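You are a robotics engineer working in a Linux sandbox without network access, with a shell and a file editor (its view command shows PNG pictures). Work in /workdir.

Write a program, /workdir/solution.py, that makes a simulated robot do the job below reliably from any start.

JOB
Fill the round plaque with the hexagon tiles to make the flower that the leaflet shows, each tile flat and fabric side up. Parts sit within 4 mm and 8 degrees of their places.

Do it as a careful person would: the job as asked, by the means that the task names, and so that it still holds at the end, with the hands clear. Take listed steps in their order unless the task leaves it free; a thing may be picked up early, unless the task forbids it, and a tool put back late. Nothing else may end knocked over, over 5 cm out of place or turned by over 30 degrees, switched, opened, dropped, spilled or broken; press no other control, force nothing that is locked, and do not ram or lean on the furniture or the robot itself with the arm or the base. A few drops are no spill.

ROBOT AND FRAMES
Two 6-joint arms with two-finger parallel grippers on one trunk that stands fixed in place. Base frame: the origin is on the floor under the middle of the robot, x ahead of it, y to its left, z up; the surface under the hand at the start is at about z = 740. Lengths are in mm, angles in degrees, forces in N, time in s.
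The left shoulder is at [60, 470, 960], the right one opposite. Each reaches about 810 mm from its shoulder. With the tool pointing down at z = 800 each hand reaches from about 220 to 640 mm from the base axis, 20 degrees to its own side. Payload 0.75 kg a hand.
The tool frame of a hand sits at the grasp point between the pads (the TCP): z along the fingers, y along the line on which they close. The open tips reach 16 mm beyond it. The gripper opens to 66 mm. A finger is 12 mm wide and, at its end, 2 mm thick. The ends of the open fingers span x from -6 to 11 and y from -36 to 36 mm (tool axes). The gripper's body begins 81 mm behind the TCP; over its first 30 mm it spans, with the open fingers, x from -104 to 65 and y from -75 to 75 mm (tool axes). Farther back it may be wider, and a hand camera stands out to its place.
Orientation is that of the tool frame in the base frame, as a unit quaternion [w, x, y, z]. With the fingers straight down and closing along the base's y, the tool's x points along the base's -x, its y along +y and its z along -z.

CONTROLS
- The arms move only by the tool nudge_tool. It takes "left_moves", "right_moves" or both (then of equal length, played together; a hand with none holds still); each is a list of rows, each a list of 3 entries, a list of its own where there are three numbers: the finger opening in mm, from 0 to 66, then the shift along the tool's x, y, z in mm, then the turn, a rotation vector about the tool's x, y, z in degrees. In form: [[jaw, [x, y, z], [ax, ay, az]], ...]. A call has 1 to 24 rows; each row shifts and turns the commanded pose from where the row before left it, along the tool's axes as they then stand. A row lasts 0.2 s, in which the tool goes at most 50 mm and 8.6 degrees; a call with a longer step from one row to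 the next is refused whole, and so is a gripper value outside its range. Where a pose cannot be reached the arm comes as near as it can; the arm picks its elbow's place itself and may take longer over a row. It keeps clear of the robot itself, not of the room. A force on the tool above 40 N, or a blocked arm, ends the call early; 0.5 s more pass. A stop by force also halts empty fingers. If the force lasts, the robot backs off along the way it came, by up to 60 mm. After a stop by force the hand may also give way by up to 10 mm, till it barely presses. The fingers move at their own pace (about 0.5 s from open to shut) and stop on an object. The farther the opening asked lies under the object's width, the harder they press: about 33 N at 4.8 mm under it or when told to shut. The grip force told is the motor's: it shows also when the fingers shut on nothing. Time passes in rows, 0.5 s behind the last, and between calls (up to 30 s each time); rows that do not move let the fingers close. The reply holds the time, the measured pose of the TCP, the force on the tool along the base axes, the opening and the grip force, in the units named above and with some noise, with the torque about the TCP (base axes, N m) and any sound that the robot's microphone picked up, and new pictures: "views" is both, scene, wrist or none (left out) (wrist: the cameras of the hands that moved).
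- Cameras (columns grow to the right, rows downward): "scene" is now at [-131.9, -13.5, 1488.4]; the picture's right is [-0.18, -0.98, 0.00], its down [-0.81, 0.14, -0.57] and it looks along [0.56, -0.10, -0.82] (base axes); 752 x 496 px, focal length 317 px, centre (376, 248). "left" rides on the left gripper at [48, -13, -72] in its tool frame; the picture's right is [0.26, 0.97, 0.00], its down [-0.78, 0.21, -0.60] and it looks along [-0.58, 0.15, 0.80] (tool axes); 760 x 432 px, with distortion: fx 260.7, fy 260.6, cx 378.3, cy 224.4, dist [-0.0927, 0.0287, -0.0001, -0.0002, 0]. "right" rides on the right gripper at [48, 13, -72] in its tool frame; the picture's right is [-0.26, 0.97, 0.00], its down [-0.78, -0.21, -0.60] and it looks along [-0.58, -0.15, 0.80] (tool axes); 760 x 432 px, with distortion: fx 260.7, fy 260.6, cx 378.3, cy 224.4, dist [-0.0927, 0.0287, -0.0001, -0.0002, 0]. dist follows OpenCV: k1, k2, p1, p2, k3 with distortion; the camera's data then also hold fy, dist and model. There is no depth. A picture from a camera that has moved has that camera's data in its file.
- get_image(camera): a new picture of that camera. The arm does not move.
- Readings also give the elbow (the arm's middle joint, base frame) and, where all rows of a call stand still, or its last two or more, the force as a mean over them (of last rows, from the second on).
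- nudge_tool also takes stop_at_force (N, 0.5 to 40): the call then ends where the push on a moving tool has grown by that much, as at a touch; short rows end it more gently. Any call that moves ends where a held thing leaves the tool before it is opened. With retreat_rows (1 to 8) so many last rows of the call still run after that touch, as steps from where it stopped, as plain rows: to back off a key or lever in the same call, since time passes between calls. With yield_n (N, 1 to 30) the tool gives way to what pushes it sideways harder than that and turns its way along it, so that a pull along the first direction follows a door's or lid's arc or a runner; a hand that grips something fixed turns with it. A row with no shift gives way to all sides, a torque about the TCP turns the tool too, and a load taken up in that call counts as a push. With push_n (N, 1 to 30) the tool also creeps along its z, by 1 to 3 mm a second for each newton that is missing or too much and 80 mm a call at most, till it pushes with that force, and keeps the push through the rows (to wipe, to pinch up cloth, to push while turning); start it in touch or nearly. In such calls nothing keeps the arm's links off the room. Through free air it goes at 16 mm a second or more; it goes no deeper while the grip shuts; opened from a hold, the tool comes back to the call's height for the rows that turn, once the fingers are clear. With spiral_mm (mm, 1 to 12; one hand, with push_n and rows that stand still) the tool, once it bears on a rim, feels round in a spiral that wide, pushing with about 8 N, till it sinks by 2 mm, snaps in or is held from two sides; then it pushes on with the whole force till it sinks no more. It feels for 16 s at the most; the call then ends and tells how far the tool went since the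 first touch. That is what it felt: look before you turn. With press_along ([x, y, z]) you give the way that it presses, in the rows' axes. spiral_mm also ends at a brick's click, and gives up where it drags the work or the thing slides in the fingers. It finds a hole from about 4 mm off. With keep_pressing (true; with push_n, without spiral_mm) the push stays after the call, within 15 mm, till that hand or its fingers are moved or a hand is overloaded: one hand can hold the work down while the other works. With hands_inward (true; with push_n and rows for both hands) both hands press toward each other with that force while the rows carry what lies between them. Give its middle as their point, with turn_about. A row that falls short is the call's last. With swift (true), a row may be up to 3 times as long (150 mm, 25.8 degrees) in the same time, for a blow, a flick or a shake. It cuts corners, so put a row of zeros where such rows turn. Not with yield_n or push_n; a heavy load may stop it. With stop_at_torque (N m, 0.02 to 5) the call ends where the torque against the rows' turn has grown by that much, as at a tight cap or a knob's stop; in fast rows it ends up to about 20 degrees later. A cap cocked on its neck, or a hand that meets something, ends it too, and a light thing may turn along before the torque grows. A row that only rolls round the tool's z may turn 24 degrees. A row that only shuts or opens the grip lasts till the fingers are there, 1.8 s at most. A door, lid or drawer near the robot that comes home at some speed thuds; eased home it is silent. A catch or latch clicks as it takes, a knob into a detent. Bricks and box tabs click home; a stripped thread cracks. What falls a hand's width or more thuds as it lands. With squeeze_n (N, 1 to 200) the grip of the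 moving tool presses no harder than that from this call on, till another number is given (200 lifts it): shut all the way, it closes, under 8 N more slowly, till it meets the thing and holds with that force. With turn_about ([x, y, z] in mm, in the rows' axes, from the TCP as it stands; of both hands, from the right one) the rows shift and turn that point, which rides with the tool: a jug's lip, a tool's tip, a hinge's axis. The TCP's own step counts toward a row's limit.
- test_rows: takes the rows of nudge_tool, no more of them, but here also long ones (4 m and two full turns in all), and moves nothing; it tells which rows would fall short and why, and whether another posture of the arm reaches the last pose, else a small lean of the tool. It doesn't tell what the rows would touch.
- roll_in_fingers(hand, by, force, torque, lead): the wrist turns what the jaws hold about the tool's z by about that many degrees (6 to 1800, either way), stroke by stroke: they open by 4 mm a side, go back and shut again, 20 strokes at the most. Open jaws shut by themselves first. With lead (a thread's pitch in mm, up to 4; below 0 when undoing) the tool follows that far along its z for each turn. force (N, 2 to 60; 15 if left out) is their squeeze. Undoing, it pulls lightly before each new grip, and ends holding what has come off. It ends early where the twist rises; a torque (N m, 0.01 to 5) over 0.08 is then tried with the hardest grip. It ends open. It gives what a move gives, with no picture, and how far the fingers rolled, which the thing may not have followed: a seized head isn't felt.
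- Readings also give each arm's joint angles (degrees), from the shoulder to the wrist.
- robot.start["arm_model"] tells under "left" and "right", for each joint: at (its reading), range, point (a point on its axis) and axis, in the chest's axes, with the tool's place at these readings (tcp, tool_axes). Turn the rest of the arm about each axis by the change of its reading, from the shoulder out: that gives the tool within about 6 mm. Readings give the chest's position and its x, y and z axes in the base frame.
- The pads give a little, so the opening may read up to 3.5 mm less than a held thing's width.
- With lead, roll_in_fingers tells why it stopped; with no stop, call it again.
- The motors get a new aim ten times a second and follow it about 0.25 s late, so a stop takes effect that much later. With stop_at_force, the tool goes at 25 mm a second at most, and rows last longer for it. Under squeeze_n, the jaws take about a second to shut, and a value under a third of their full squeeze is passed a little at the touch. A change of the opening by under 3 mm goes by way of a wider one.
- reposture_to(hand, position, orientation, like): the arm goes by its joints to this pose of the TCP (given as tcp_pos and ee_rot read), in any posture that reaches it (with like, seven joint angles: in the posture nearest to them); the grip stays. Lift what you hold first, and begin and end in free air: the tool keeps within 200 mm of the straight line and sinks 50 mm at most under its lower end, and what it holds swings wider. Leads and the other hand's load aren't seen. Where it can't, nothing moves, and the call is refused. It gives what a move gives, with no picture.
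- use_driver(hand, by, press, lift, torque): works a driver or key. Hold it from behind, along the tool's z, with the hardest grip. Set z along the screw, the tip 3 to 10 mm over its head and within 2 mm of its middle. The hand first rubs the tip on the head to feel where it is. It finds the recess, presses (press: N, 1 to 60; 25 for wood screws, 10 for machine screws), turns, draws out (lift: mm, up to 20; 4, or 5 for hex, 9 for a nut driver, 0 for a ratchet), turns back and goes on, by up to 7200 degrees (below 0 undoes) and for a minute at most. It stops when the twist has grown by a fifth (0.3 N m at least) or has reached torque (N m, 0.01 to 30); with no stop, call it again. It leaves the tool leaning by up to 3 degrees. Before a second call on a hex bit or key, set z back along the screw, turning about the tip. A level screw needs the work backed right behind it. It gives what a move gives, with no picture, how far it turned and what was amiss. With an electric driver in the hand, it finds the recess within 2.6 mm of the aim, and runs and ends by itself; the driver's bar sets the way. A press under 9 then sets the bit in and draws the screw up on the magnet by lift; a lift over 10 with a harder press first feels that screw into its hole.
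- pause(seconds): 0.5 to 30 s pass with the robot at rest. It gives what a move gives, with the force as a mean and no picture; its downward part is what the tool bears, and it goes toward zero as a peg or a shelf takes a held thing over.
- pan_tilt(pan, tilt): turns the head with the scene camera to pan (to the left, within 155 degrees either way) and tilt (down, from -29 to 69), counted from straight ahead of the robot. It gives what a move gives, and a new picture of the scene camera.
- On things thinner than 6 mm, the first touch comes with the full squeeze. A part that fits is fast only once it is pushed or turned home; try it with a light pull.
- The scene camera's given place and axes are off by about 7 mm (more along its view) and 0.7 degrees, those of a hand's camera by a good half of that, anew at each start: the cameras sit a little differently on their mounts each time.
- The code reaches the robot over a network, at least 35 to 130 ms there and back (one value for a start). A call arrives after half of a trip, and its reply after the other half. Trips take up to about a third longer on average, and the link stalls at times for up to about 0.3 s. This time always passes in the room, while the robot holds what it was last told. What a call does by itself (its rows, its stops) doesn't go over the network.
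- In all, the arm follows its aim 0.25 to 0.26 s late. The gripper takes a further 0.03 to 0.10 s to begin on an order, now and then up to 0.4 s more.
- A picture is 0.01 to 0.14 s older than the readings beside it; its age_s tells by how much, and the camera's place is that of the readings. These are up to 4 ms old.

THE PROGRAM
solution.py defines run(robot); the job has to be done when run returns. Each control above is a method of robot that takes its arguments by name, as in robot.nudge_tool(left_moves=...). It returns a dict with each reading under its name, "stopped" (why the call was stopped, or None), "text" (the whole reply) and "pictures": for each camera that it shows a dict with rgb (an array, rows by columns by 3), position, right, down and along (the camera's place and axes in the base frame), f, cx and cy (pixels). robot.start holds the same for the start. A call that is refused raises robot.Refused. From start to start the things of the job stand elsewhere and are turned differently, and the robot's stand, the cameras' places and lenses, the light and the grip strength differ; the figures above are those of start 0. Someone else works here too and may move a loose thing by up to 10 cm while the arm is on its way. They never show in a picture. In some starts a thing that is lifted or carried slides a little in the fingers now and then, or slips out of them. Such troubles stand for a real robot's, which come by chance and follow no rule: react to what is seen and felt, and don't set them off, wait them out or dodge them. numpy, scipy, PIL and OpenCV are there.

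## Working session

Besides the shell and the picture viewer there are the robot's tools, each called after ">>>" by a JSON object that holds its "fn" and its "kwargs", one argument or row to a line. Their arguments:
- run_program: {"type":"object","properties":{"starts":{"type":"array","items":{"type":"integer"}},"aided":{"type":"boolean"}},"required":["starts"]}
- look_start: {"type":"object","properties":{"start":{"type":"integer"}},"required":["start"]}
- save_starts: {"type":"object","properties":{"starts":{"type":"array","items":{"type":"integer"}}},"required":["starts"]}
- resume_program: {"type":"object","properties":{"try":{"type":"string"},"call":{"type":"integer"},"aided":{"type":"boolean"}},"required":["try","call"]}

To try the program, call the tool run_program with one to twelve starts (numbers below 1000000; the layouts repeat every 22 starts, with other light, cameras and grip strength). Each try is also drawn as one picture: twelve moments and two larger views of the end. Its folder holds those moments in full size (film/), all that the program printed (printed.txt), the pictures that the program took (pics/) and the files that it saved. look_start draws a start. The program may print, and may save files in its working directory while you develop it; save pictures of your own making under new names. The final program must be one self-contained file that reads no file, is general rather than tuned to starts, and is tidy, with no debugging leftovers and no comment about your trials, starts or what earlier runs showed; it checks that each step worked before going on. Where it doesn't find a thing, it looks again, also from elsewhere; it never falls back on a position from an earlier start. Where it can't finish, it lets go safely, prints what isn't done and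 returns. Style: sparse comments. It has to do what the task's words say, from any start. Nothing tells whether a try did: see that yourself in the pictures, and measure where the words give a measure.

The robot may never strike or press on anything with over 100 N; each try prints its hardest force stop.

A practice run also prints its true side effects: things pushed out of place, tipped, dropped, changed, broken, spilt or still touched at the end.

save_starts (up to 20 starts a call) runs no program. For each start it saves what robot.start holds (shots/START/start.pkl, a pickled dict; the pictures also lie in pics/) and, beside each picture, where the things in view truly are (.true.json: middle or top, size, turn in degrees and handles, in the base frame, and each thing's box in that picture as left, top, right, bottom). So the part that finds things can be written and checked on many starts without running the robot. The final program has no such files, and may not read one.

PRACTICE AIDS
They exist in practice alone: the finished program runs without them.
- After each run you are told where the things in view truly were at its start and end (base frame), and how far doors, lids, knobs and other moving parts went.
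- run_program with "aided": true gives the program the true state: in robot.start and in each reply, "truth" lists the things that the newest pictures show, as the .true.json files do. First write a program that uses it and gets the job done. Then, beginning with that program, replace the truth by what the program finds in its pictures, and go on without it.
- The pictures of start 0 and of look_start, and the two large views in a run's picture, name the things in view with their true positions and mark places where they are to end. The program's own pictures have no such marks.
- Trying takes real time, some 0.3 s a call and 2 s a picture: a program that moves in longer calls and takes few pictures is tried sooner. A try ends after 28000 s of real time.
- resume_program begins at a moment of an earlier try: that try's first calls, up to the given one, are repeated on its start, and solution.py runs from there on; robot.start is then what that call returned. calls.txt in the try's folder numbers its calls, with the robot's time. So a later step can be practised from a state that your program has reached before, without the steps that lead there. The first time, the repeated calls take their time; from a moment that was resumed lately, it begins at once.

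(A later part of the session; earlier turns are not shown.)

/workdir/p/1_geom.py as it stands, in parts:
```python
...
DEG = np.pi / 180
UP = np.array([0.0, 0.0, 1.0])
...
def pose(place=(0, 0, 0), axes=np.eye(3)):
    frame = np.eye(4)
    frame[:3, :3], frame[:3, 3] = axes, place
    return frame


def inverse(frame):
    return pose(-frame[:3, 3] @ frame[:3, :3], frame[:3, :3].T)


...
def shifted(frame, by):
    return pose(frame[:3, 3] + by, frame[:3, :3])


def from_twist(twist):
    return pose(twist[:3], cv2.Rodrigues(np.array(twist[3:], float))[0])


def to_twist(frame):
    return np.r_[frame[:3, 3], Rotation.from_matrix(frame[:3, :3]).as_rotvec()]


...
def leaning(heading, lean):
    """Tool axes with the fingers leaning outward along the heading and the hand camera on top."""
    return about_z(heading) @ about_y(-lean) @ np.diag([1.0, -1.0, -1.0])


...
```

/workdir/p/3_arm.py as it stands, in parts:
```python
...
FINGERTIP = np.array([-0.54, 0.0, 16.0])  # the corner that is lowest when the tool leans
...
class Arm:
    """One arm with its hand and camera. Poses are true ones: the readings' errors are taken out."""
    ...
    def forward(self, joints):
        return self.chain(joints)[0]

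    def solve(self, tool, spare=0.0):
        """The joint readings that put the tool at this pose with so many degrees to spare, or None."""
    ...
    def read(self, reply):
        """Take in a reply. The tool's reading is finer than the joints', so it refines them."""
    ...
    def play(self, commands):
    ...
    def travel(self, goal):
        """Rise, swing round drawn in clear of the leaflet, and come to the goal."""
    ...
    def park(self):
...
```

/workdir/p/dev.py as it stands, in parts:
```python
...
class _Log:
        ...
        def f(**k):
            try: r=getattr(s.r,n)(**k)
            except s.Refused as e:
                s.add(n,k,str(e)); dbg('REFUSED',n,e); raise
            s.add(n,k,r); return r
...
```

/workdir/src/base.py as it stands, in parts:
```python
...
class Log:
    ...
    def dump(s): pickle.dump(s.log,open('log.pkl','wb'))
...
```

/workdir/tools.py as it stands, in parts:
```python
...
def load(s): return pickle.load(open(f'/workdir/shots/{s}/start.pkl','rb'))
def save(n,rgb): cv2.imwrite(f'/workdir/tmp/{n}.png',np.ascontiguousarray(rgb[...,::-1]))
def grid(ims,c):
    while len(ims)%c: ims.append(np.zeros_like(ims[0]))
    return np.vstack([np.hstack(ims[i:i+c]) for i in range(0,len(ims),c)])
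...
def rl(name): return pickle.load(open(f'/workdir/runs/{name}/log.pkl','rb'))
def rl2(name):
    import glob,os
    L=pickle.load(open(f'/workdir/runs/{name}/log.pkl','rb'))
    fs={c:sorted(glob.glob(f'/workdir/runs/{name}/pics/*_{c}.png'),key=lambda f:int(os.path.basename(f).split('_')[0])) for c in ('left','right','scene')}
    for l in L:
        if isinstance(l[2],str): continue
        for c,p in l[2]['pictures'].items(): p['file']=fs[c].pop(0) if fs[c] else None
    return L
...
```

>>> {"fn": "run_program", "kwargs": {
  "starts": [0],
  "aided": true
}}

```text
start 0: the program ran to its end; ended at 360 s after 364 calls; force stops 0; side effects: none; picture: runs/008_start0/film.png
truly, at the start (base frame, mm): hexagon tile middle [531.0, 323.0, 760.0], turned -34.0 degrees; hexagon tile middle [725.0, -437.0, 760.0], turned -144.0 degrees; hexagon tile middle [699.0, 327.0, 760.0], turned -169.0 degrees; hexagon tile middle [762.0, -327.0, 749.0], turned -54.0 degrees; hexagon tile middle [705.0, -229.0, 760.0], turned 77.0 degrees; hexagon tile middle [480.0, -430.0, 760.0], turned 83.0 degrees; hexagon tile middle [689.0, 220.0, 760.0], turned 25.0 degrees; hexagon tile middle [448.0, 309.0, 760.0], turned -41.0 degrees; hexagon tile middle [604.0, 326.0, 760.0], turned 178.0 degrees; hexagon tile middle [372.0, -240.0, 749.0], turned -149.0 degrees; hexagon tile middle [613.0, -325.0, 760.0], turned -50.0 degrees; hexagon tile middle [351.0, 141.0, 749.0], turned 62.0 degrees; hexagon tile middle [357.0, 49.0, 749.0], turned 137.0 degrees; hexagon tile middle [364.0, 338.0, 749.0], turned 65.0 degrees; hexagon tile middle [357.0, 224.0, 749.0], turned -142.0 degrees; hexagon tile middle [654.0, -497.0, 755.0], turned 2.0 degrees
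truly, at the end (base frame, mm): hexagon tile middle [531.0, 323.0, 760.0], turned -34.0 degrees; hexagon tile middle [725.0, -437.0, 760.0], turned -144.0 degrees; hexagon tile middle [699.0, 327.0, 760.0], turned -169.0 degrees; hexagon tile middle [705.0, -229.0, 760.0], turned 77.0 degrees; hexagon tile middle [480.0, -430.0, 760.0], turned 83.0 degrees; hexagon tile middle [689.0, 220.0, 760.0], turned 25.0 degrees; hexagon tile middle [448.0, 309.0, 760.0], turned -41.0 degrees; hexagon tile middle [604.0, 326.0, 760.0], turned 178.0 degrees; hexagon tile middle [372.0, -240.0, 749.0], turned -149.0 degrees; hexagon tile middle [613.0, -325.0, 760.0], turned -50.0 degrees; hexagon tile middle [351.0, 141.0, 749.0], turned 62.0 degrees; hexagon tile middle [357.0, 49.0, 749.0], turned 137.0 degrees; hexagon tile middle [364.0, 338.0, 749.0], turned 65.0 degrees; hexagon tile middle [357.0, 224.0, 749.0], turned -142.0 degrees; hexagon tile middle [533.0, 141.0, 760.0], turned -65.0 degrees; hexagon tile middle [532.0, -289.0, 760.0], turned 150.0 degrees
```

```bash
cd /workdir; cat > t4.py <<'E'
from tools import *
import sys
D=pickle.load(open(f'runs/{sys.argv[1]}/d.pkl','rb'))
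ims=[]
for mode in dict.fromkeys(d[1] for d in D):
    for j in range(6):
        im=np.full((250,250,3),255,np.uint8); s=[100,40,55,70,70,70][j]
        cv2.line(im,(0,125),(250,125),(200,200,200));cv2.line(im,(125,0),(125,250),(200,200,200));cv2.line(im,(0,250),(250,0),(200,200,200));cv2.rectangle(im,(0,0),(249,249),(0,0,0))
        c=[0,1.4,.5,0,0,0][j]
        for pl,m,aim,b,q1,q2 in D:
            if m!=mode: continue
            x,y,y2=[np.degrees(v[j]-aim[j])-c for v in (b,q1,q2)]
            P=lambda x,y:(int(125+s*x),int(125-s*y))
            col=(255,0,0) if pl==D[0][0] else (0,0,255)
            cv2.circle(im,P(x,y),2,col,-1);cv2.line(im,P(x,y),P(x,y2),col)
        cv2.putText(im,f'{mode} q{j+1} half={125/s:.1f}',(4,14),0,.45,(0,0,0))
        ims.append(im)
save('a',grid(ims,6))
E
python3 t4.py 008_start0
```

```text
(no output)
```

View /workdir/tmp/a.png

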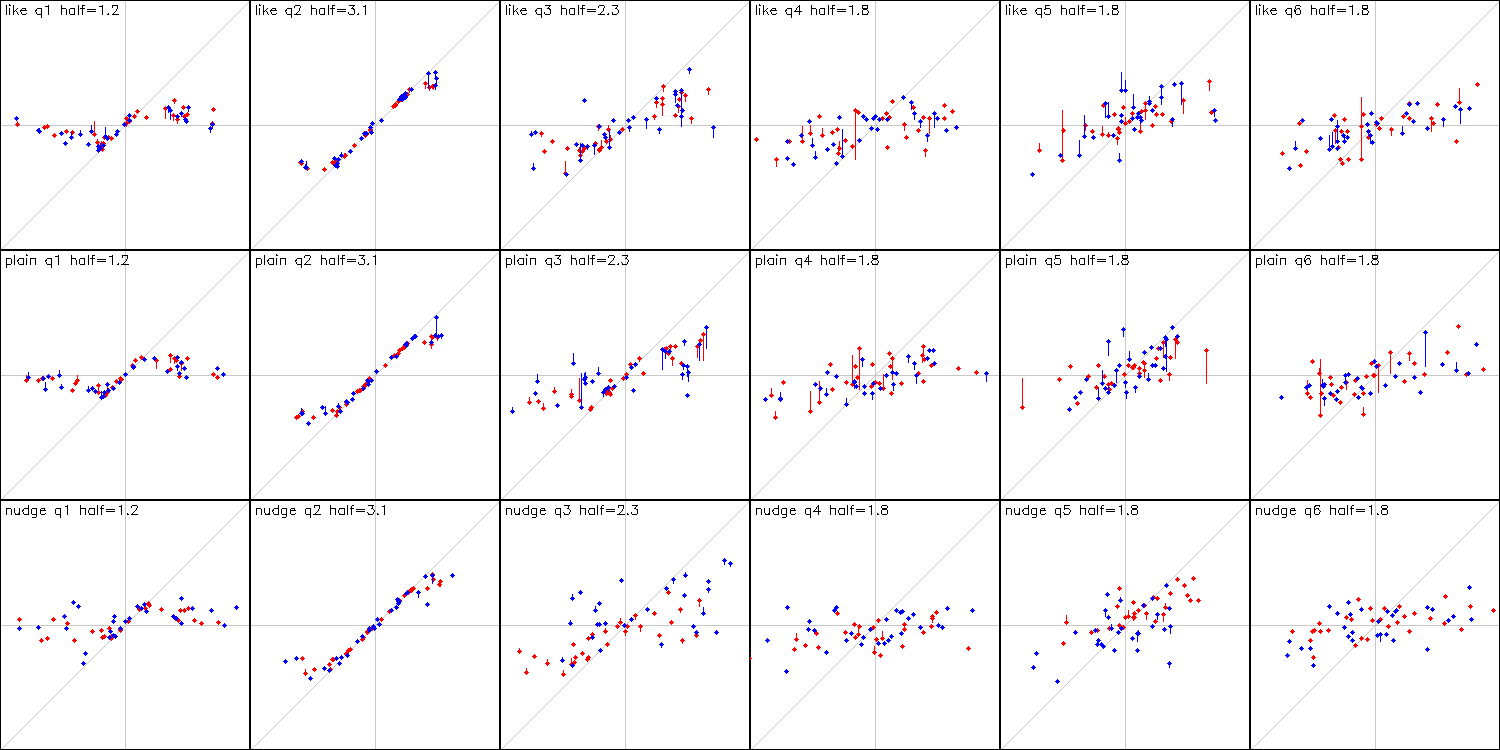

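```bash
cd /workdir; cat > t5.py <<'E'
from tools import *
exec(open('p/1_geom.py').read()+open('p/2_vision.py').read()+open('p/3_arm.py').read())
np.set_printoptions(precision=2,suppress=True,linewidth=200)
D=pickle.load(open(f'runs/008_start0/d.pkl','rb'))
class R: start=load(0)
a=Arm(R,'right')
for modes in (('like','plain'),('nudge',)):
  for pl in (545,600):
    I=[i for i,d in enumerate(D) if d[0]==pl and d[1] in modes and i%90]
    A,B,Q1,Q2=[np.array([D[i][k] for i in I])/DEG for k in (2,3,4,5)]; A0=np.array([D[i-1][2] for i in I])/DEG
    Y=Q1-A; X=np.c_[A-A0,B-A0,np.ones(len(I))]
    c=np.linalg.lstsq(X,Y,rcond=None)[0]; r=Y-X@c
    print(modes,pl,'std',Y.std(0),'res',r.std(0)*np.sqrt(len(I)/(len(I)-13)))
    if len(modes)>1: print(c.T[2:]); print(np.corrcoef(r.T)[2:,2:])
for i in range(31,55):
    d=D[i]; print(i,(d[2]-D[i-1][2])/DEG,(d[4]-d[2])/DEG,(d[5]-d[4])/DEG if abs(d[5]-d[4]).max()>.12*DEG else '')
E
python3 t5.py
```

```text
('like', 'plain') 545 std [0.12 0.74 0.43 0.24 0.23 0.27] res [0.1  0.19 0.2  0.21 0.15 0.23]
[[ 0.1   0.04 -0.45 -0.02 -0.17  0.06  0.26 -0.04  0.67 -0.01  0.17 -0.01  0.21]
 [ 0.06  0.02 -0.02 -0.2  -0.08  0.02  0.06  0.04  0.11  0.05 -0.01  0.11 -0.13]
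 [-0.1  -0.03  0.03 -0.   -0.26  0.04 -0.02  0.01 -0.15 -0.18  0.24 -0.08  0.09]
 [ 0.04  0.02  0.04  0.03  0.02 -0.26 -0.33 -0.05 -0.1   0.11  0.26  0.12  0.04]]
[[ 1.    0.41 -0.59 -0.28]
 [ 0.41  1.   -0.33 -0.68]
 [-0.59 -0.33  1.    0.34]
 [-0.28 -0.68  0.34  1.  ]]
('like', 'plain') 600 std [0.12 0.79 0.39 0.23 0.32 0.22] res [0.1  0.19 0.26 0.18 0.24 0.17]
[[ 0.09  0.07 -0.28 -0.09  0.11  0.04  0.82 -0.06  0.07  0.41 -0.06  0.2   0.62]
 [ 0.01 -0.02  0.01 -0.21 -0.04  0.02  0.    0.08  0.04 -0.    0.05 -0.21 -0.22]
 [-0.1  -0.09 -0.01  0.06 -0.36  0.04 -0.41  0.06  0.06 -0.15  0.24 -0.11 -0.07]
 [ 0.04  0.01  0.02  0.01  0.03 -0.22 -0.15 -0.04 -0.15 -0.06 -0.1   0.19  0.08]]
[[ 1.    0.21 -0.63 -0.39]
 [ 0.21  1.   -0.22 -0.71]
 [-0.63 -0.22  1.    0.34]
 [-0.39 -0.71  0.34  1.  ]]
('nudge',) 545 std [0.11 0.81 0.38 0.18 0.22 0.19] res [0.11 0.19 0.22 0.19 0.16 0.19]
('nudge',) 600 std [0.14 0.76 0.49 0.22 0.31 0.26] res [0.1  0.26 0.4  0.18 0.24 0.18]
31 [-0.04  1.47  1.01  1.47  0.   -1.46] [ 0.14  0.7  -0.13 -0.61  0.11  0.7 ] 
32 [ 0.3  -2.23  0.37 -1.22  0.08  0.86] [-0.18  2.34  0.1   0.4   0.13 -0.56] 
33 [-0.67  1.25 -1.4  -0.08 -0.31  0.17] [ 0.16  1.    0.71 -0.12  0.24 -0.03] 
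34 [ 0.38 -0.12  1.94  1.37  0.02  0.01] [-0.11  1.12 -0.01 -0.29  0.03  0.16] 
35 [ 0.09  0.02 -1.72 -0.41 -0.26 -0.54] [-0.21  1.11  1.02  0.12  0.19  0.  ] [ 0.03 -0.01 -0.2   0.    0.   -0.  ]
36 [-0.24  1.6   1.6  -0.58  0.07  0.02] [ 0.1   0.36  0.21  0.21  0.1  -0.01] 
37 [ 0.13 -1.77 -1.08  0.85 -0.55  0.48] [-0.05  2.1   0.81  0.15  0.26 -0.4 ] [-0.   -0.01 -0.13  0.    0.   -0.01]
38 [-0.61  1.58  0.79 -1.04  1.04 -0.9 ] [ 0.11  0.58 -0.1   0.09  0.12  0.31] 
39 [ 0.3  -2.18 -0.67  0.89 -1.03 -0.01] [-0.18  2.36  0.69 -0.4   0.36  0.32] [ 0.08 -0.31  0.01  0.3  -0.48 -0.3 ]
40 [ 0.08  0.15 -0.72 -0.35  0.11  0.99] [-0.17  1.88  1.02  0.24 -0.13 -0.27] [ 0.09 -0.05 -0.   -0.3  -0.01  0.19]
41 [-0.25  2.38  0.55 -0.76  0.53  0.41] [ 0.17  0.34  0.43 -0.09 -0.4  -0.18] 
42 [ 0.29  0.04  0.27  0.51 -0.01  0.11] [-0.12  0.51  0.18 -0.2   0.13 -0.28] 
43 [ 0.61 -1.58  0.52  0.12 -0.15 -0.33] [-0.04  2.07  0.03 -0.13  0.16  0.13] [ 0.02 -0.02  0.41  0.42 -0.19 -0.39]
44 [-0.64  0.88 -0.09  0.7  -0.66 -0.09] [ 0.16  1.19  0.51 -0.1   0.01 -0.26] 
45 [ 0.62  0.75 -1.39 -0.11  1.39  0.37] [-0.06  0.38  1.24 -0.1  -0.46 -0.13] [ 0.05  0.09 -0.48 -0.01  0.42  0.  ]
46 [-0.93  0.02  1.75 -0.07 -0.8  -1.16] [-0.03  0.49 -0.11  0.15  0.46  0.33] 
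47 [ 0.78 -0.16 -1.25 -0.45 -0.06  1.12] [-0.04  0.67  0.97  0.01 -0.07  0.02] 
48 [-0.91 -0.61  0.7  -0.82  0.44 -1.46] [ 0.01  1.3   0.14  0.13 -0.03  0.08] 
49 [ 0.86 -0.7   0.63  0.06  0.2   0.08] [-0.06  2.    0.15 -0.13 -0.2  -0.  ] 
50 [-0.5  -0.26  0.07  0.79 -0.93  0.28] [ 0.19  2.19  0.16 -0.52  0.51 -0.08] [-0.07 -0.03  0.02  0.29 -0.27 -0.01]
51 [ 0.65 -0.65 -1.68 -0.44  0.52  0.5 ] [-0.15  2.15  1.13  0.3  -0.02 -0.29] 
52 [-0.09  1.07  0.33  0.2   0.37  0.12] [-0.04  1.01  0.8  -0.2  -0.18 -0.11] [-0.    0.03 -0.06  0.2   0.03 -0.1 ]
53 [ 0.18 -0.61  0.53  0.29  0.05 -0.77] [-0.22  1.64  0.18  0.12 -0.13  0.17] 
54 [-0.66  1.73 -1.02  0.37 -0.69  1.09] [ 0.06  0.34  0.9  -0.03  0.46 -0.32] [-0.02  0.04  0.01 -0.01 -0.21  0.  ]
```

```bash
cd /workdir; cat > p/ex6.py <<'E'
def run(robot):
    L,a=arms=Arm(robot,'left'),Arm(robot,'right')
    for x in arms: x.park()
    def tip(place,h,lean=35): return pose(place,leaning(h,lean*DEG))@pose(-FINGERTIP)
    def rep(command,mode):
        joints=a.solve(command)
        if mode=='nudge': return a.play([command]*2)
        k={'like':np.insert(joints/DEG,2,0).tolist()} if mode=='like' else {'like':np.insert(joints/DEG+[0,0,0,20,0,-20],2,0).tolist()} if mode=='far' else {}
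        a.read(robot.reposture_to(hand='right',position=command[:3,3].tolist(),orientation=np.roll(Rotation.from_matrix(command[:3,:3]).as_quat(),1).tolist(),**k)); a.command=command
    D=[]
    g=tip([545,-40,860],60*DEG); a.travel(g); q0=a.solve(g)
    for mode in ('like','plain','far','nudge'):
        for kind in ('z','y','q4','q5','rand'):
            rng=np.random.default_rng(0)
            for i in range(24):
                k=max(i-3,0)
                c={'z':shifted(g,-k*UP),'y':shifted(g,np.array([0,.4*k,0])),'q4':a.forward(q0+np.eye(6)[3]*.1*k*DEG),'q5':a.forward(q0+np.eye(6)[4]*.1*k*DEG),'rand':shifted(g,rng.uniform(-5,5,3))}[kind]
                rep(c,mode); D.append((mode,kind,a.solve(c)-q0,a.joints-q0))
    _pk.dump(D,open('d.pkl','wb'))
E
cat p/1_geom.py p/2_vision.py p/3_arm.py p/ex6.py p/dev.py > solution.py
cat > t4.py <<'E'
from tools import *
import sys
D=pickle.load(open(f'runs/{sys.argv[1]}/d.pkl','rb'))
ims=[]
for key in dict.fromkeys(d[:2] for d in D):
    im=np.full((300,300,3),255,np.uint8); E=[d for d in D if d[:2]==key]
    for j in range(6):
        y0=40+j*47
        for k,col in ((2,(180,180,180)),(3,(200,0,0))):
            cv2.polylines(im,[np.int32([(10+12*i,y0-30*(np.degrees(d[k][j])-(k==3)*[0,1.,.5,0,0,0][j])) for i,d in enumerate(E)])],False,col if k==2 or j%2 else (0,0,200),1,cv2.LINE_AA)
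    cv2.putText(im,str(key),(4,14),0,.45,(0,0,0));cv2.rectangle(im,(0,0),(299,299),(0,0,0))
    ims.append(im)
save('a',grid(ims,5))
E
```

```text
(no output)
```

>>> {"fn": "run_program", "kwargs": {
  "starts": [0],
  "aided": true
}}

```text
start 0: the program ran to its end; ended at 411 s after 483 calls; force stops 0; side effects: none; picture: runs/009_start0/film.png
truly, at the start (base frame, mm): hexagon tile middle [531.0, 323.0, 760.0], turned -34.0 degrees; hexagon tile middle [725.0, -437.0, 760.0], turned -144.0 degrees; hexagon tile middle [699.0, 327.0, 760.0], turned -169.0 degrees; hexagon tile middle [762.0, -327.0, 749.0], turned -54.0 degrees; hexagon tile middle [705.0, -229.0, 760.0], turned 77.0 degrees; hexagon tile middle [480.0, -430.0, 760.0], turned 83.0 degrees; hexagon tile middle [689.0, 220.0, 760.0], turned 25.0 degrees; hexagon tile middle [448.0, 309.0, 760.0], turned -41.0 degrees; hexagon tile middle [604.0, 326.0, 760.0], turned 178.0 degrees; hexagon tile middle [372.0, -240.0, 749.0], turned -149.0 degrees; hexagon tile middle [613.0, -325.0, 760.0], turned -50.0 degrees; hexagon tile middle [351.0, 141.0, 749.0], turned 62.0 degrees; hexagon tile middle [357.0, 49.0, 749.0], turned 137.0 degrees; hexagon tile middle [364.0, 338.0, 749.0], turned 65.0 degrees; hexagon tile middle [357.0, 224.0, 749.0], turned -142.0 degrees; hexagon tile middle [654.0, -497.0, 755.0], turned 2.0 degrees
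truly, at the end (base frame, mm): hexagon tile middle [531.0, 323.0, 760.0], turned -34.0 degrees; hexagon tile middle [699.0, 327.0, 760.0], turned -169.0 degrees; hexagon tile middle [705.0, -229.0, 760.0], turned 77.0 degrees; hexagon tile middle [480.0, -430.0, 760.0], turned 83.0 degrees; hexagon tile middle [689.0, 220.0, 760.0], turned 25.0 degrees; hexagon tile middle [448.0, 309.0, 760.0], turned -41.0 degrees; hexagon tile middle [604.0, 326.0, 760.0], turned 178.0 degrees; hexagon tile middle [372.0, -240.0, 749.0], turned -149.0 degrees; hexagon tile middle [613.0, -325.0, 760.0], turned -50.0 degrees; hexagon tile middle [351.0, 141.0, 749.0], turned 62.0 degrees; hexagon tile middle [357.0, 49.0, 749.0], turned 137.0 degrees; hexagon tile middle [364.0, 338.0, 749.0], turned 65.0 degrees; hexagon tile middle [357.0, 224.0, 749.0], turned -142.0 degrees; hexagon tile middle [644.0, -424.0, 760.0], turned 10.0 degrees; hexagon tile middle [533.0, 141.0, 760.0], turned -65.0 degrees; hexagon tile middle [532.0, -289.0, 760.0], turned 150.0 degrees
```

```bash
cd /workdir; python3 t4.py 009_start0
```

```text
(no output)
```

View /workdir/tmp/a.png

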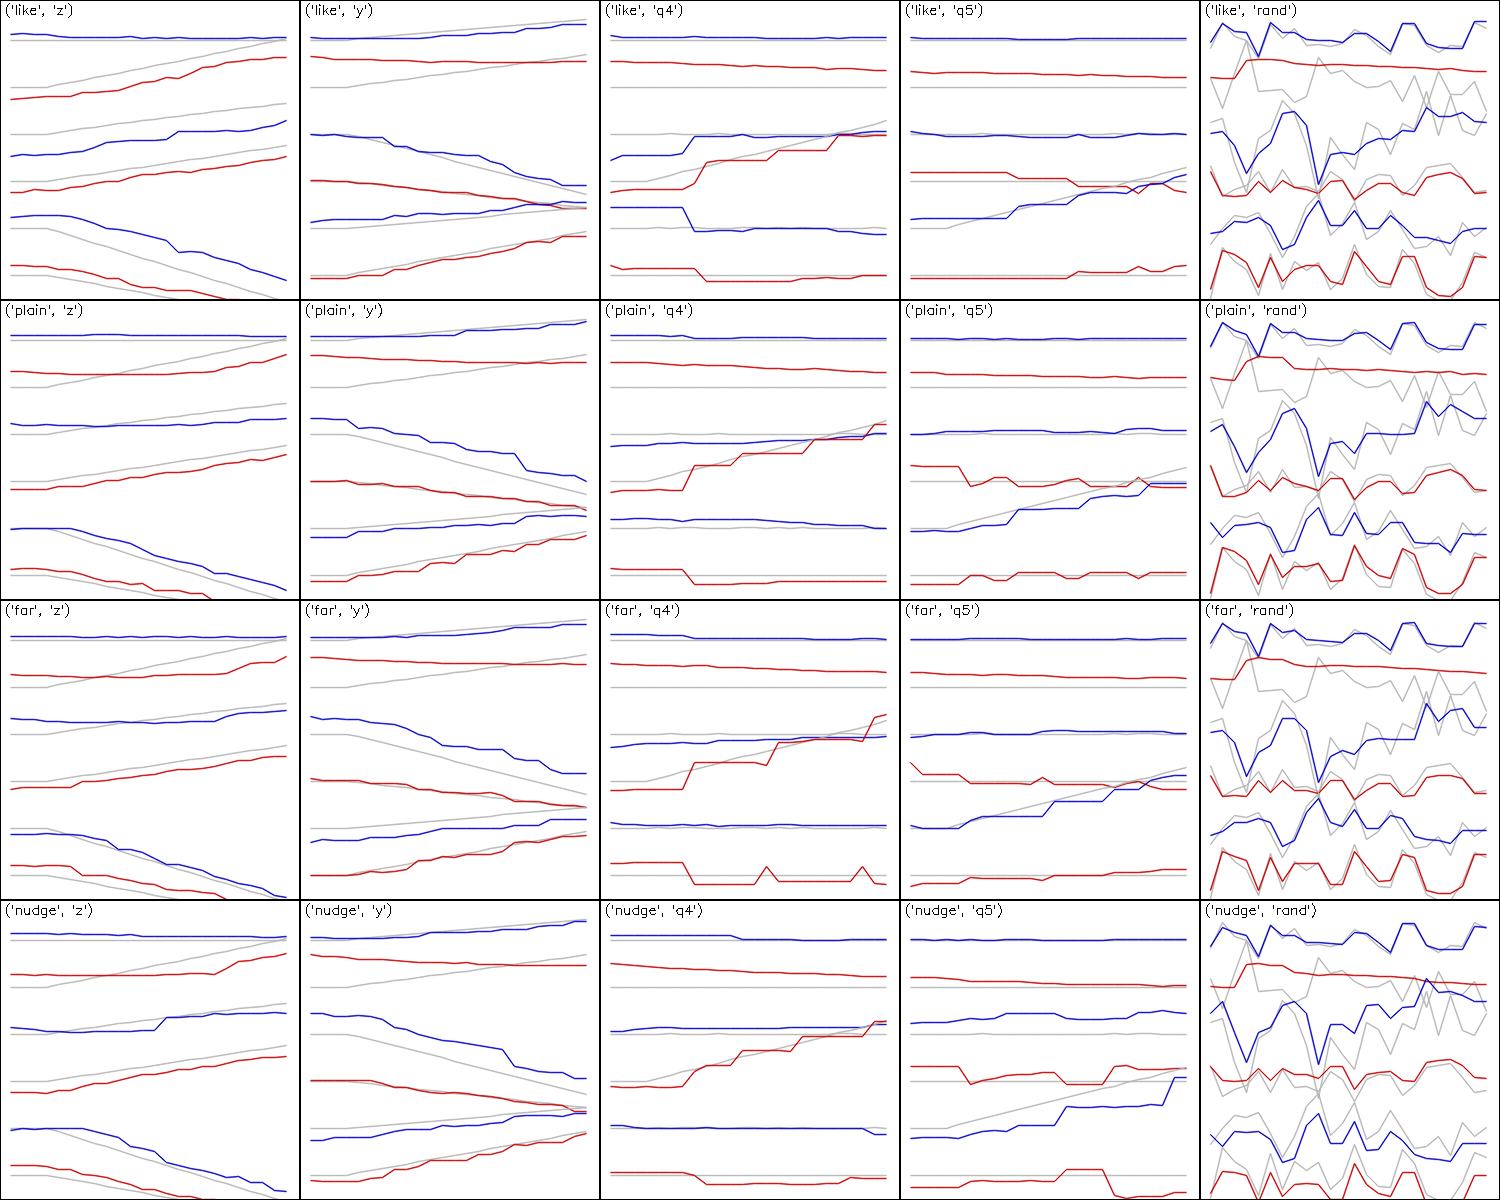

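```bash
cd /workdir; cat > t5.py <<'E'
from tools import *
exec(open('p/1_geom.py').read()+open('p/2_vision.py').read()+open('p/3_arm.py').read())
np.set_printoptions(precision=2,suppress=True,linewidth=200)
D=pickle.load(open(f'runs/008_start0/d.pkl','rb'))
class R: start=load(0)
a=Arm(R,'right')
A,B,Q=[np.array([d[k] for d in D]) for k in (2,3,4)]
C=[a.forward(x) for x in A]
c=np.array([0,1.4,.5,0,0,0])*DEG; d=np.array([.15,.95,.42,.1,.2,.1])*DEG
def score(f):
    A2=np.array([a.solve(f(T),-20) for T in C]); P=np.clip(B,A2+c-d,A2+c+d); return (Q-P).std(0)/DEG
print('none',score(lambda T:T))
def rq(x,s): return np.round(x/s)*s
out=[]
for s in (.002,.0025,.003,.004,.005,.008,.01,.02,.5*DEG,.25*DEG):
    for n,g in (('quat',lambda R:Rotation.from_quat(rq(R.as_quat(),s))),('rv',lambda R:Rotation.from_rotvec(rq(R.as_rotvec(),s))),('mat',lambda R:Rotation.from_matrix((lambda u,_,v:u@v)(*np.linalg.svd(rq(R.as_matrix(),s))))),('eul',lambda R:Rotation.from_euler('xyz',rq(R.as_euler('xyz'),s)))):
        sc=score(lambda T:pose(T[:3,3],g(Rotation.from_matrix(T[:3,:3])).as_matrix())); out.append((sc[3:].sum(),n,s,sc))
for o in sorted(out,key=lambda o:o[0])[:4]: print(o)
for s in (.5,1,2): print(s,score(lambda T:pose(rq(T[:3,3],s),T[:3,:3])))
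D=pickle.load(open(f'runs/009_start0/d.pkl','rb'))
for key,j in ((('plain','y'),5),(('nudge','y'),5),(('like','y'),5),(('plain','z'),4),(('plain','q4'),3),(('nudge','q4'),3),(('like','q4'),3)):
    print(key,np.array([d[3][j] for d in D if d[:2]==key])/DEG)
print(np.array([d[2][5] for d in D if d[:2]==('plain','y')])/DEG)
M=rl('005_start0')
print(np.array([l[2]['right_joint angles'] for l in M if l[3]=='tiny1']).T)
E
python3 t5.py
```

```text
none [0.09 0.11 0.31 0.2  0.24 0.21]
(np.float64(0.655583036099857), 'mat', 0.0025, array([0.09, 0.11, 0.31, 0.2 , 0.24, 0.22]))
(np.float64(0.6572778638419079), 'mat', 0.002, array([0.09, 0.11, 0.32, 0.21, 0.24, 0.21]))
(np.float64(0.6696195569841097), 'eul', 0.002, array([0.09, 0.11, 0.32, 0.21, 0.24, 0.22]))
(np.float64(0.6708676085937457), 'rv', 0.002, array([0.09, 0.11, 0.32, 0.21, 0.24, 0.22]))
0.5 [0.09 0.11 0.31 0.2  0.24 0.22]
1 [0.1  0.11 0.34 0.2  0.25 0.21]
2 [0.1  0.14 0.36 0.21 0.26 0.21]
('plain', 'y') [-0.21 -0.21 -0.2  -0.2  -0.01 -0.    0.    0.1   0.1   0.1   0.39  0.41  0.39  0.69  0.69  0.69  0.8   0.8   1.    1.01  1.19  1.19  1.19  1.31]
('nudge', 'y') [-0.2  -0.21 -0.21 -0.21 -0.21 -0.1  -0.09  0.18  0.18  0.3   0.5   0.5   0.49  0.49  0.69  0.69  0.8   1.    0.99  1.1   1.1   1.1   1.3   1.38]
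('like', 'y') [-0.1  -0.12 -0.11 -0.1  -0.   -0.01 -0.01  0.19  0.19  0.31  0.4   0.5   0.51  0.59  0.61  0.7   0.8   0.89  1.09  1.1   1.09  1.28  1.28  1.29]
('plain', 'z') [-0.03 -0.01 -0.   -0.01 -0.03 -0.02 -0.11 -0.24 -0.34 -0.42 -0.52 -0.72 -0.91 -1.01 -1.11 -1.2  -1.28 -1.52 -1.52 -1.61 -1.73 -1.82 -1.92 -2.1 ]
('plain', 'q4') [-0.38 -0.3  -0.3  -0.3  -0.3  -0.3  -0.3   0.5   0.51  0.51  0.51  0.91  0.91  0.91  0.9   0.91  0.91  1.39  1.38  1.39  1.39  1.39  1.89  1.89]
('nudge', 'q4') [-0.2  -0.2  -0.2  -0.2  -0.21 -0.21 -0.2   0.31  0.51  0.51  0.51  1.    1.    1.    1.    0.99  1.48  1.48  1.49  1.49  1.5   1.48  1.99  2.  ]
('like', 'q4') [-0.38 -0.3  -0.3  -0.3  -0.3  -0.3  -0.3  -0.1   0.61  0.7   0.69  0.7   0.69  0.69  1.01  1.01  1.02  1.02  1.01  1.51  1.51  1.5   1.5   1.5 ]
[0.   0.   0.   0.   0.07 0.15 0.22 0.29 0.36 0.44 0.51 0.58 0.65 0.73 0.8  0.87 0.94 1.01 1.09 1.16 1.23 1.3  1.37 1.45]
[[ 37.6  37.6  37.6  37.6  37.6  37.6  37.6  37.6  37.6  37.6  37.6  37.6  37.6  37.6  37.6  37.6  37.6  37.6  37.6  37.6  37.6  37.6  37.6  37.6  37.6]
 [ 35.5  35.5  35.5  35.5  35.5  35.5  35.5  35.6  35.6  35.6  35.6  35.6  35.6  35.6  35.6  35.6  35.6  35.6  35.7  35.7  35.7  35.7  35.7  35.7  35.7]
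 [  0.    0.    0.    0.    0.    0.    0.    0.    0.    0.    0.    0.    0.    0.    0.    0.    0.    0.    0.    0.    0.    0.    0.    0.    0. ]
 [ 85.5  85.4  85.4  85.4  85.4  85.3  85.3  85.3  85.3  85.3  85.2  85.2  85.2  85.2  85.2  85.2  85.2  85.2  85.1  85.1  85.1  85.1  85.1  85.1  85.1]
 [ 26.   26.   26.   26.   26.   26.   26.   26.   26.   26.   26.   26.   26.   25.9  25.9  25.9  25.9  25.9  25.9  25.9  25.9  25.9  25.9  25.9  25.9]
 [ 30.2  30.2  30.2  30.2  30.2  30.2  30.2  30.1  30.1  30.1  30.1  30.1  30.1  30.1  30.1  30.1  30.1  30.1  30.1  30.1  30.1  30.1  30.1  30.1  30.1]
 [138.3 138.3 138.3 138.3 138.3 138.3 138.3 138.3 138.3 138.3 138.3 138.3 138.3 138.3 138.3 138.3 138.3 138.3 138.3 138.3 138.3 138.3 138.3 138.3 138.3]]
```

```bash
cd /workdir; cat > p/ex6.py <<'E'
def run(robot):
    L,a=arms=Arm(robot,'left'),Arm(robot,'right')
    for x in arms: x.park()
    def tip(place,h,lean=35): return pose(place,leaning(h,lean*DEG))@pose(-FINGERTIP)
    D=[]
    for place in ([545,-40,830],[600,-30,830]):
      g=tip(place,60*DEG); a.travel(g); q0=a.solve(g); prev=a.solve(a.command)
      for mode,n,m,s2 in (('5/3/.22',5,3,.22),('8/5/.22',8,5,.22),('5/3/.4',5,3,.4),('8/8/0',8,8,0)):
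        rng=np.random.default_rng(0)
        for i in range(40):
            aim=a.aim(q0,np.zeros(6,int))+rng.uniform(-1,1,6)*[.4,1.6,.9,.6,.6,.6]*DEG
            s=np.sign(aim[1]+1.4*DEG-a.joints[1]); rows=[]
            for k in range(1,n+1):
                q=prev+(aim-prev)*min(k/m,1)
                if s2: q[1]=aim[1]-s*s2*DEG*[0,1,2,3,4,3,2,3][n-k]
                rows.append(a.forward(q))
            b=a.joints; a.play(rows); prev=aim; D.append((place[0],mode,aim,b,a.joints,a.joints))
    _pk.dump(D,open('d.pkl','wb'))
E
cat p/1_geom.py p/2_vision.py p/3_arm.py p/ex6.py p/dev.py > solution.py
cat > t4.py <<'E'
from tools import *
import sys
D=pickle.load(open(f'runs/{sys.argv[1]}/d.pkl','rb'))
ims=[]
for mode in dict.fromkeys(d[1] for d in D):
    for j in range(6):
        im=np.full((250,250,3),255,np.uint8); s=[160,50,70,110,110,110][j]
        cv2.line(im,(0,125),(250,125),(200,200,200));cv2.line(im,(125,0),(125,250),(200,200,200));cv2.line(im,(0,250),(250,0),(200,200,200));cv2.rectangle(im,(0,0),(249,249),(0,0,0))
        c=[0,1.4,.5,0,0,0][j]
        for pl,m,aim,b,q1,q2 in D:
            if m!=mode: continue
            x,y,y2=[np.degrees(v[j]-aim[j])-c for v in (b,q1,q2)]
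            P=lambda x,y:(int(125+s*x),int(125-s*y))
            col=(255,0,0) if pl==D[0][0] else (0,0,255)
            cv2.circle(im,P(x,y),2,col,-1);cv2.line(im,P(x,y),P(x,y2),col)
        cv2.putText(im,f'{mode} q{j+1} half={125/s:.1f}',(4,14),0,.45,(0,0,0))
        ims.append(im)
save('a',grid(ims,6))
E
```

```text
(no output)
```

>>> {"fn": "run_program", "kwargs": {
  "starts": [0],
  "aided": true
}}

```text
start 0: the program ran to its end; ended at 617 s after 324 calls; force stops 0; side effects: none; picture: runs/010_start0/film.png
truly, at the start (base frame, mm): hexagon tile middle [531.0, 323.0, 760.0], turned -34.0 degrees; hexagon tile middle [725.0, -437.0, 760.0], turned -144.0 degrees; hexagon tile middle [699.0, 327.0, 760.0], turned -169.0 degrees; hexagon tile middle [762.0, -327.0, 749.0], turned -54.0 degrees; hexagon tile middle [705.0, -229.0, 760.0], turned 77.0 degrees; hexagon tile middle [480.0, -430.0, 760.0], turned 83.0 degrees; hexagon tile middle [689.0, 220.0, 760.0], turned 25.0 degrees; hexagon tile middle [448.0, 309.0, 760.0], turned -41.0 degrees; hexagon tile middle [604.0, 326.0, 760.0], turned 178.0 degrees; hexagon tile middle [372.0, -240.0, 749.0], turned -149.0 degrees; hexagon tile middle [613.0, -325.0, 760.0], turned -50.0 degrees; hexagon tile middle [351.0, 141.0, 749.0], turned 62.0 degrees; hexagon tile middle [357.0, 49.0, 749.0], turned 137.0 degrees; hexagon tile middle [364.0, 338.0, 749.0], turned 65.0 degrees; hexagon tile middle [357.0, 224.0, 749.0], turned -142.0 degrees; hexagon tile middle [654.0, -497.0, 755.0], turned 2.0 degrees
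truly, at the end (base frame, mm): hexagon tile middle [531.0, 323.0, 760.0], turned -34.0 degrees; hexagon tile middle [725.0, -437.0, 760.0], turned -144.0 degrees; hexagon tile middle [699.0, 327.0, 760.0], turned -169.0 degrees; hexagon tile middle [705.0, -229.0, 760.0], turned 77.0 degrees; hexagon tile middle [480.0, -430.0, 760.0], turned 83.0 degrees; hexagon tile middle [689.0, 220.0, 760.0], turned 25.0 degrees; hexagon tile middle [448.0, 309.0, 760.0], turned -41.0 degrees; hexagon tile middle [604.0, 326.0, 760.0], turned 178.0 degrees; hexagon tile middle [372.0, -240.0, 749.0], turned -149.0 degrees; hexagon tile middle [613.0, -325.0, 760.0], turned -50.0 degrees; hexagon tile middle [351.0, 141.0, 749.0], turned 62.0 degrees; hexagon tile middle [357.0, 49.0, 749.0], turned 137.0 degrees; hexagon tile middle [364.0, 338.0, 749.0], turned 65.0 degrees; hexagon tile middle [357.0, 224.0, 749.0], turned -142.0 degrees; hexagon tile middle [533.0, 141.0, 760.0], turned -65.0 degrees; hexagon tile middle [532.0, -289.0, 760.0], turned 150.0 degrees
```

```bash
cd /workdir; python3 t4.py 010_start0
```

```text
(no output)
```

View /workdir/tmp/a.png

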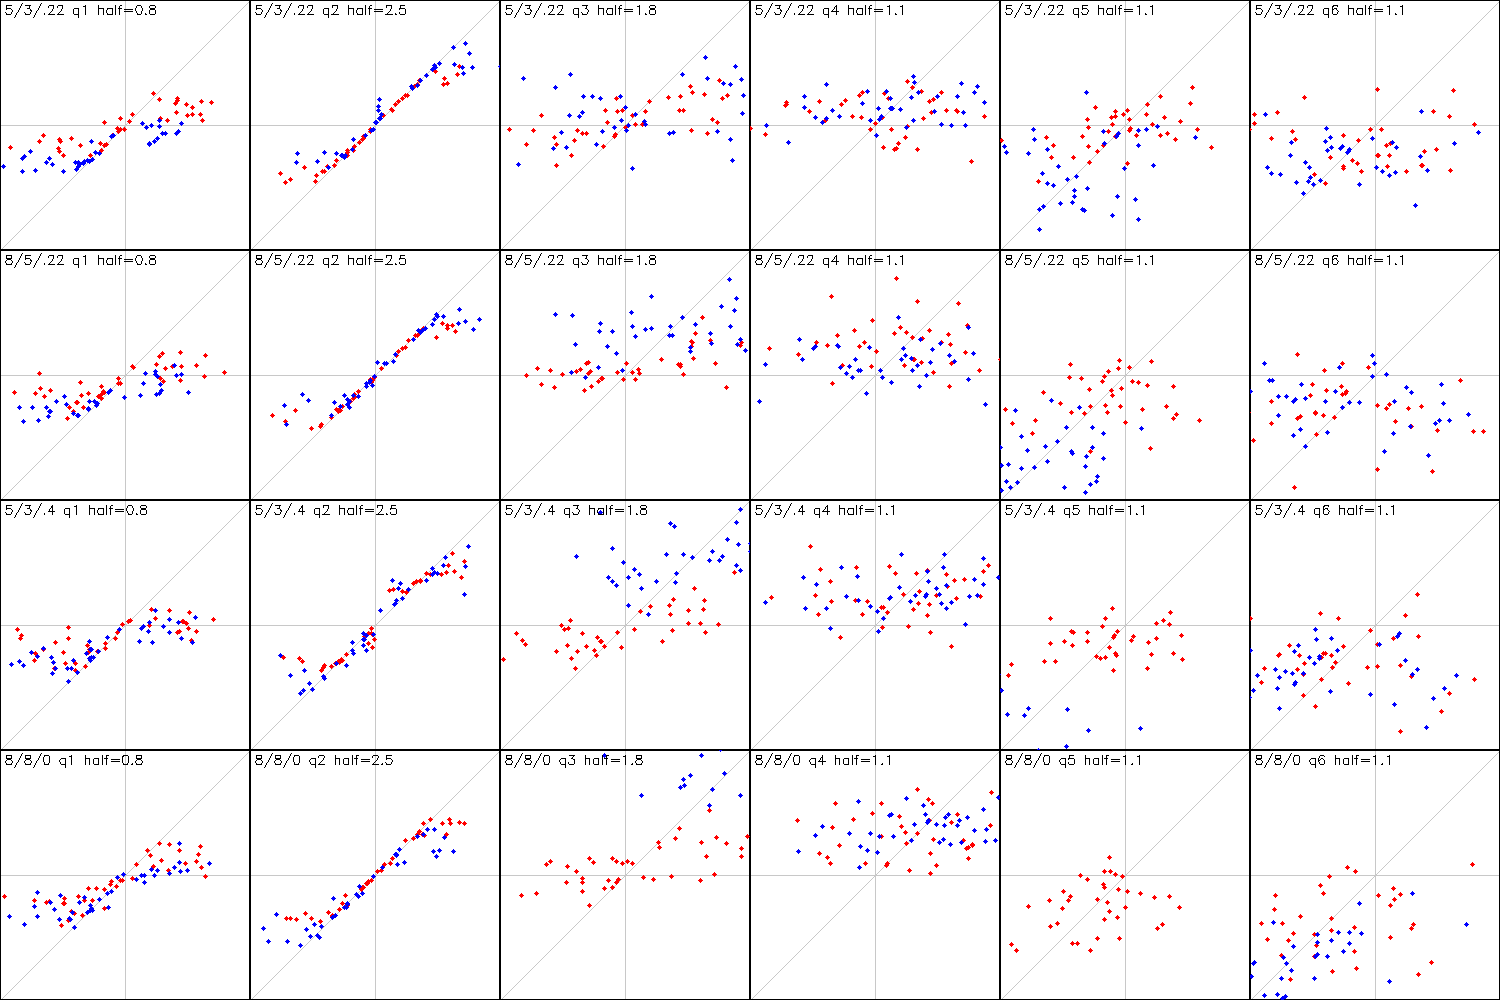

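```bash
cd /workdir; cat > t5.py <<'E'
from tools import *
exec(open('p/1_geom.py').read()+open('p/2_vision.py').read()+open('p/3_arm.py').read())
np.set_printoptions(precision=2,suppress=True,linewidth=200)
L=rl2('010_start0')
class R: start=load(0)
a=Arm(R,'right')
c=np.array([0,1.4,.5,0,0,0])*DEG; d=np.array([.12,.95,.3,.05,.15,.05])*DEG
Q=[]
for n,k,r in L[2:]: a.read(r);Q.append(a.joints)
Q=np.array(Q)
def rq(x,s): return np.round(np.array(x)/s)*s if s else np.array(x)
def test(sp,sr,order=0):
    k=L[2][1]; C=pose(k['position'],Rotation.from_quat(np.roll(k['orientation'],-1)).as_matrix()); E=[];X=[]
    for i,(n,k,r) in enumerate(L[3:]):
        for j,t,w in k['right_moves']:
            w=rq(w,sr)*DEG
            C=C@from_twist(np.r_[0,0,0,w*order])@from_twist(np.r_[rq(t,sp),w*(1-order)])
        A=a.solve(C,-20); P=np.clip(Q[i],A+c-d,A+c+d); E.append((Q[i+1]-P)/DEG); X.append(to_twist(inverse(a.forward(P))@a.forward(Q[i+1]))/[1,1,1,DEG,DEG,DEG])
    E=np.array(E);X=np.array(X); print(sp,sr,order,'rms',np.sqrt((E**2).mean(0)),'diff',np.diff(E,axis=0).std(0)/1.41); return X
X=test(0,0)
for a_ in ((.1,.1),(.1,0),(0,.1),(.01,.01),(0,0,.5),(0,0,1)): test(*a_)
im=np.full((720,1320,3),255,np.uint8)
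for j in range(6):
    cv2.line(im,(0,60+120*j),(1320,60+120*j),(200,200,200)); cv2.polylines(im,[np.int32([(10+4*i,60+120*j-x[j]*(15 if j<3 else 60)) for i,x in enumerate(X)])],False,(200,0,0) if j%2 else (0,0,200))
save('a',im)
E
python3 t5.py
```

```text
0 0 0 rms [0.11 0.18 0.77 0.31 0.8  0.46] diff [0.07 0.15 0.32 0.2  0.26 0.25]
0.1 0.1 0 rms [0.49 3.06 7.32 1.8  6.33 1.82] diff [0.11 0.58 0.63 0.28 0.37 0.34]
0.1 0 0 rms [0.06 0.21 0.61 0.22 0.52 0.28] diff [0.06 0.16 0.33 0.2  0.26 0.25]
0 0.1 0 rms [0.41 2.88 7.51 1.7  6.65 1.61] diff [0.11 0.56 0.67 0.27 0.38 0.34]
0.01 0.01 0 rms [0.12 0.28 0.41 0.23 0.33 0.4 ] diff [0.07 0.23 0.33 0.2  0.27 0.25]
0 0 0.5 rms [ 0.81  8.52 15.79  2.15  6.29  2.66] diff [0.14 0.87 0.4  0.22 0.26 0.26]
0 0 1 rms [ 1.72 15.55 27.74  4.36 11.06  5.01] diff [0.16 0.91 0.48 0.3  0.31 0.34]
```

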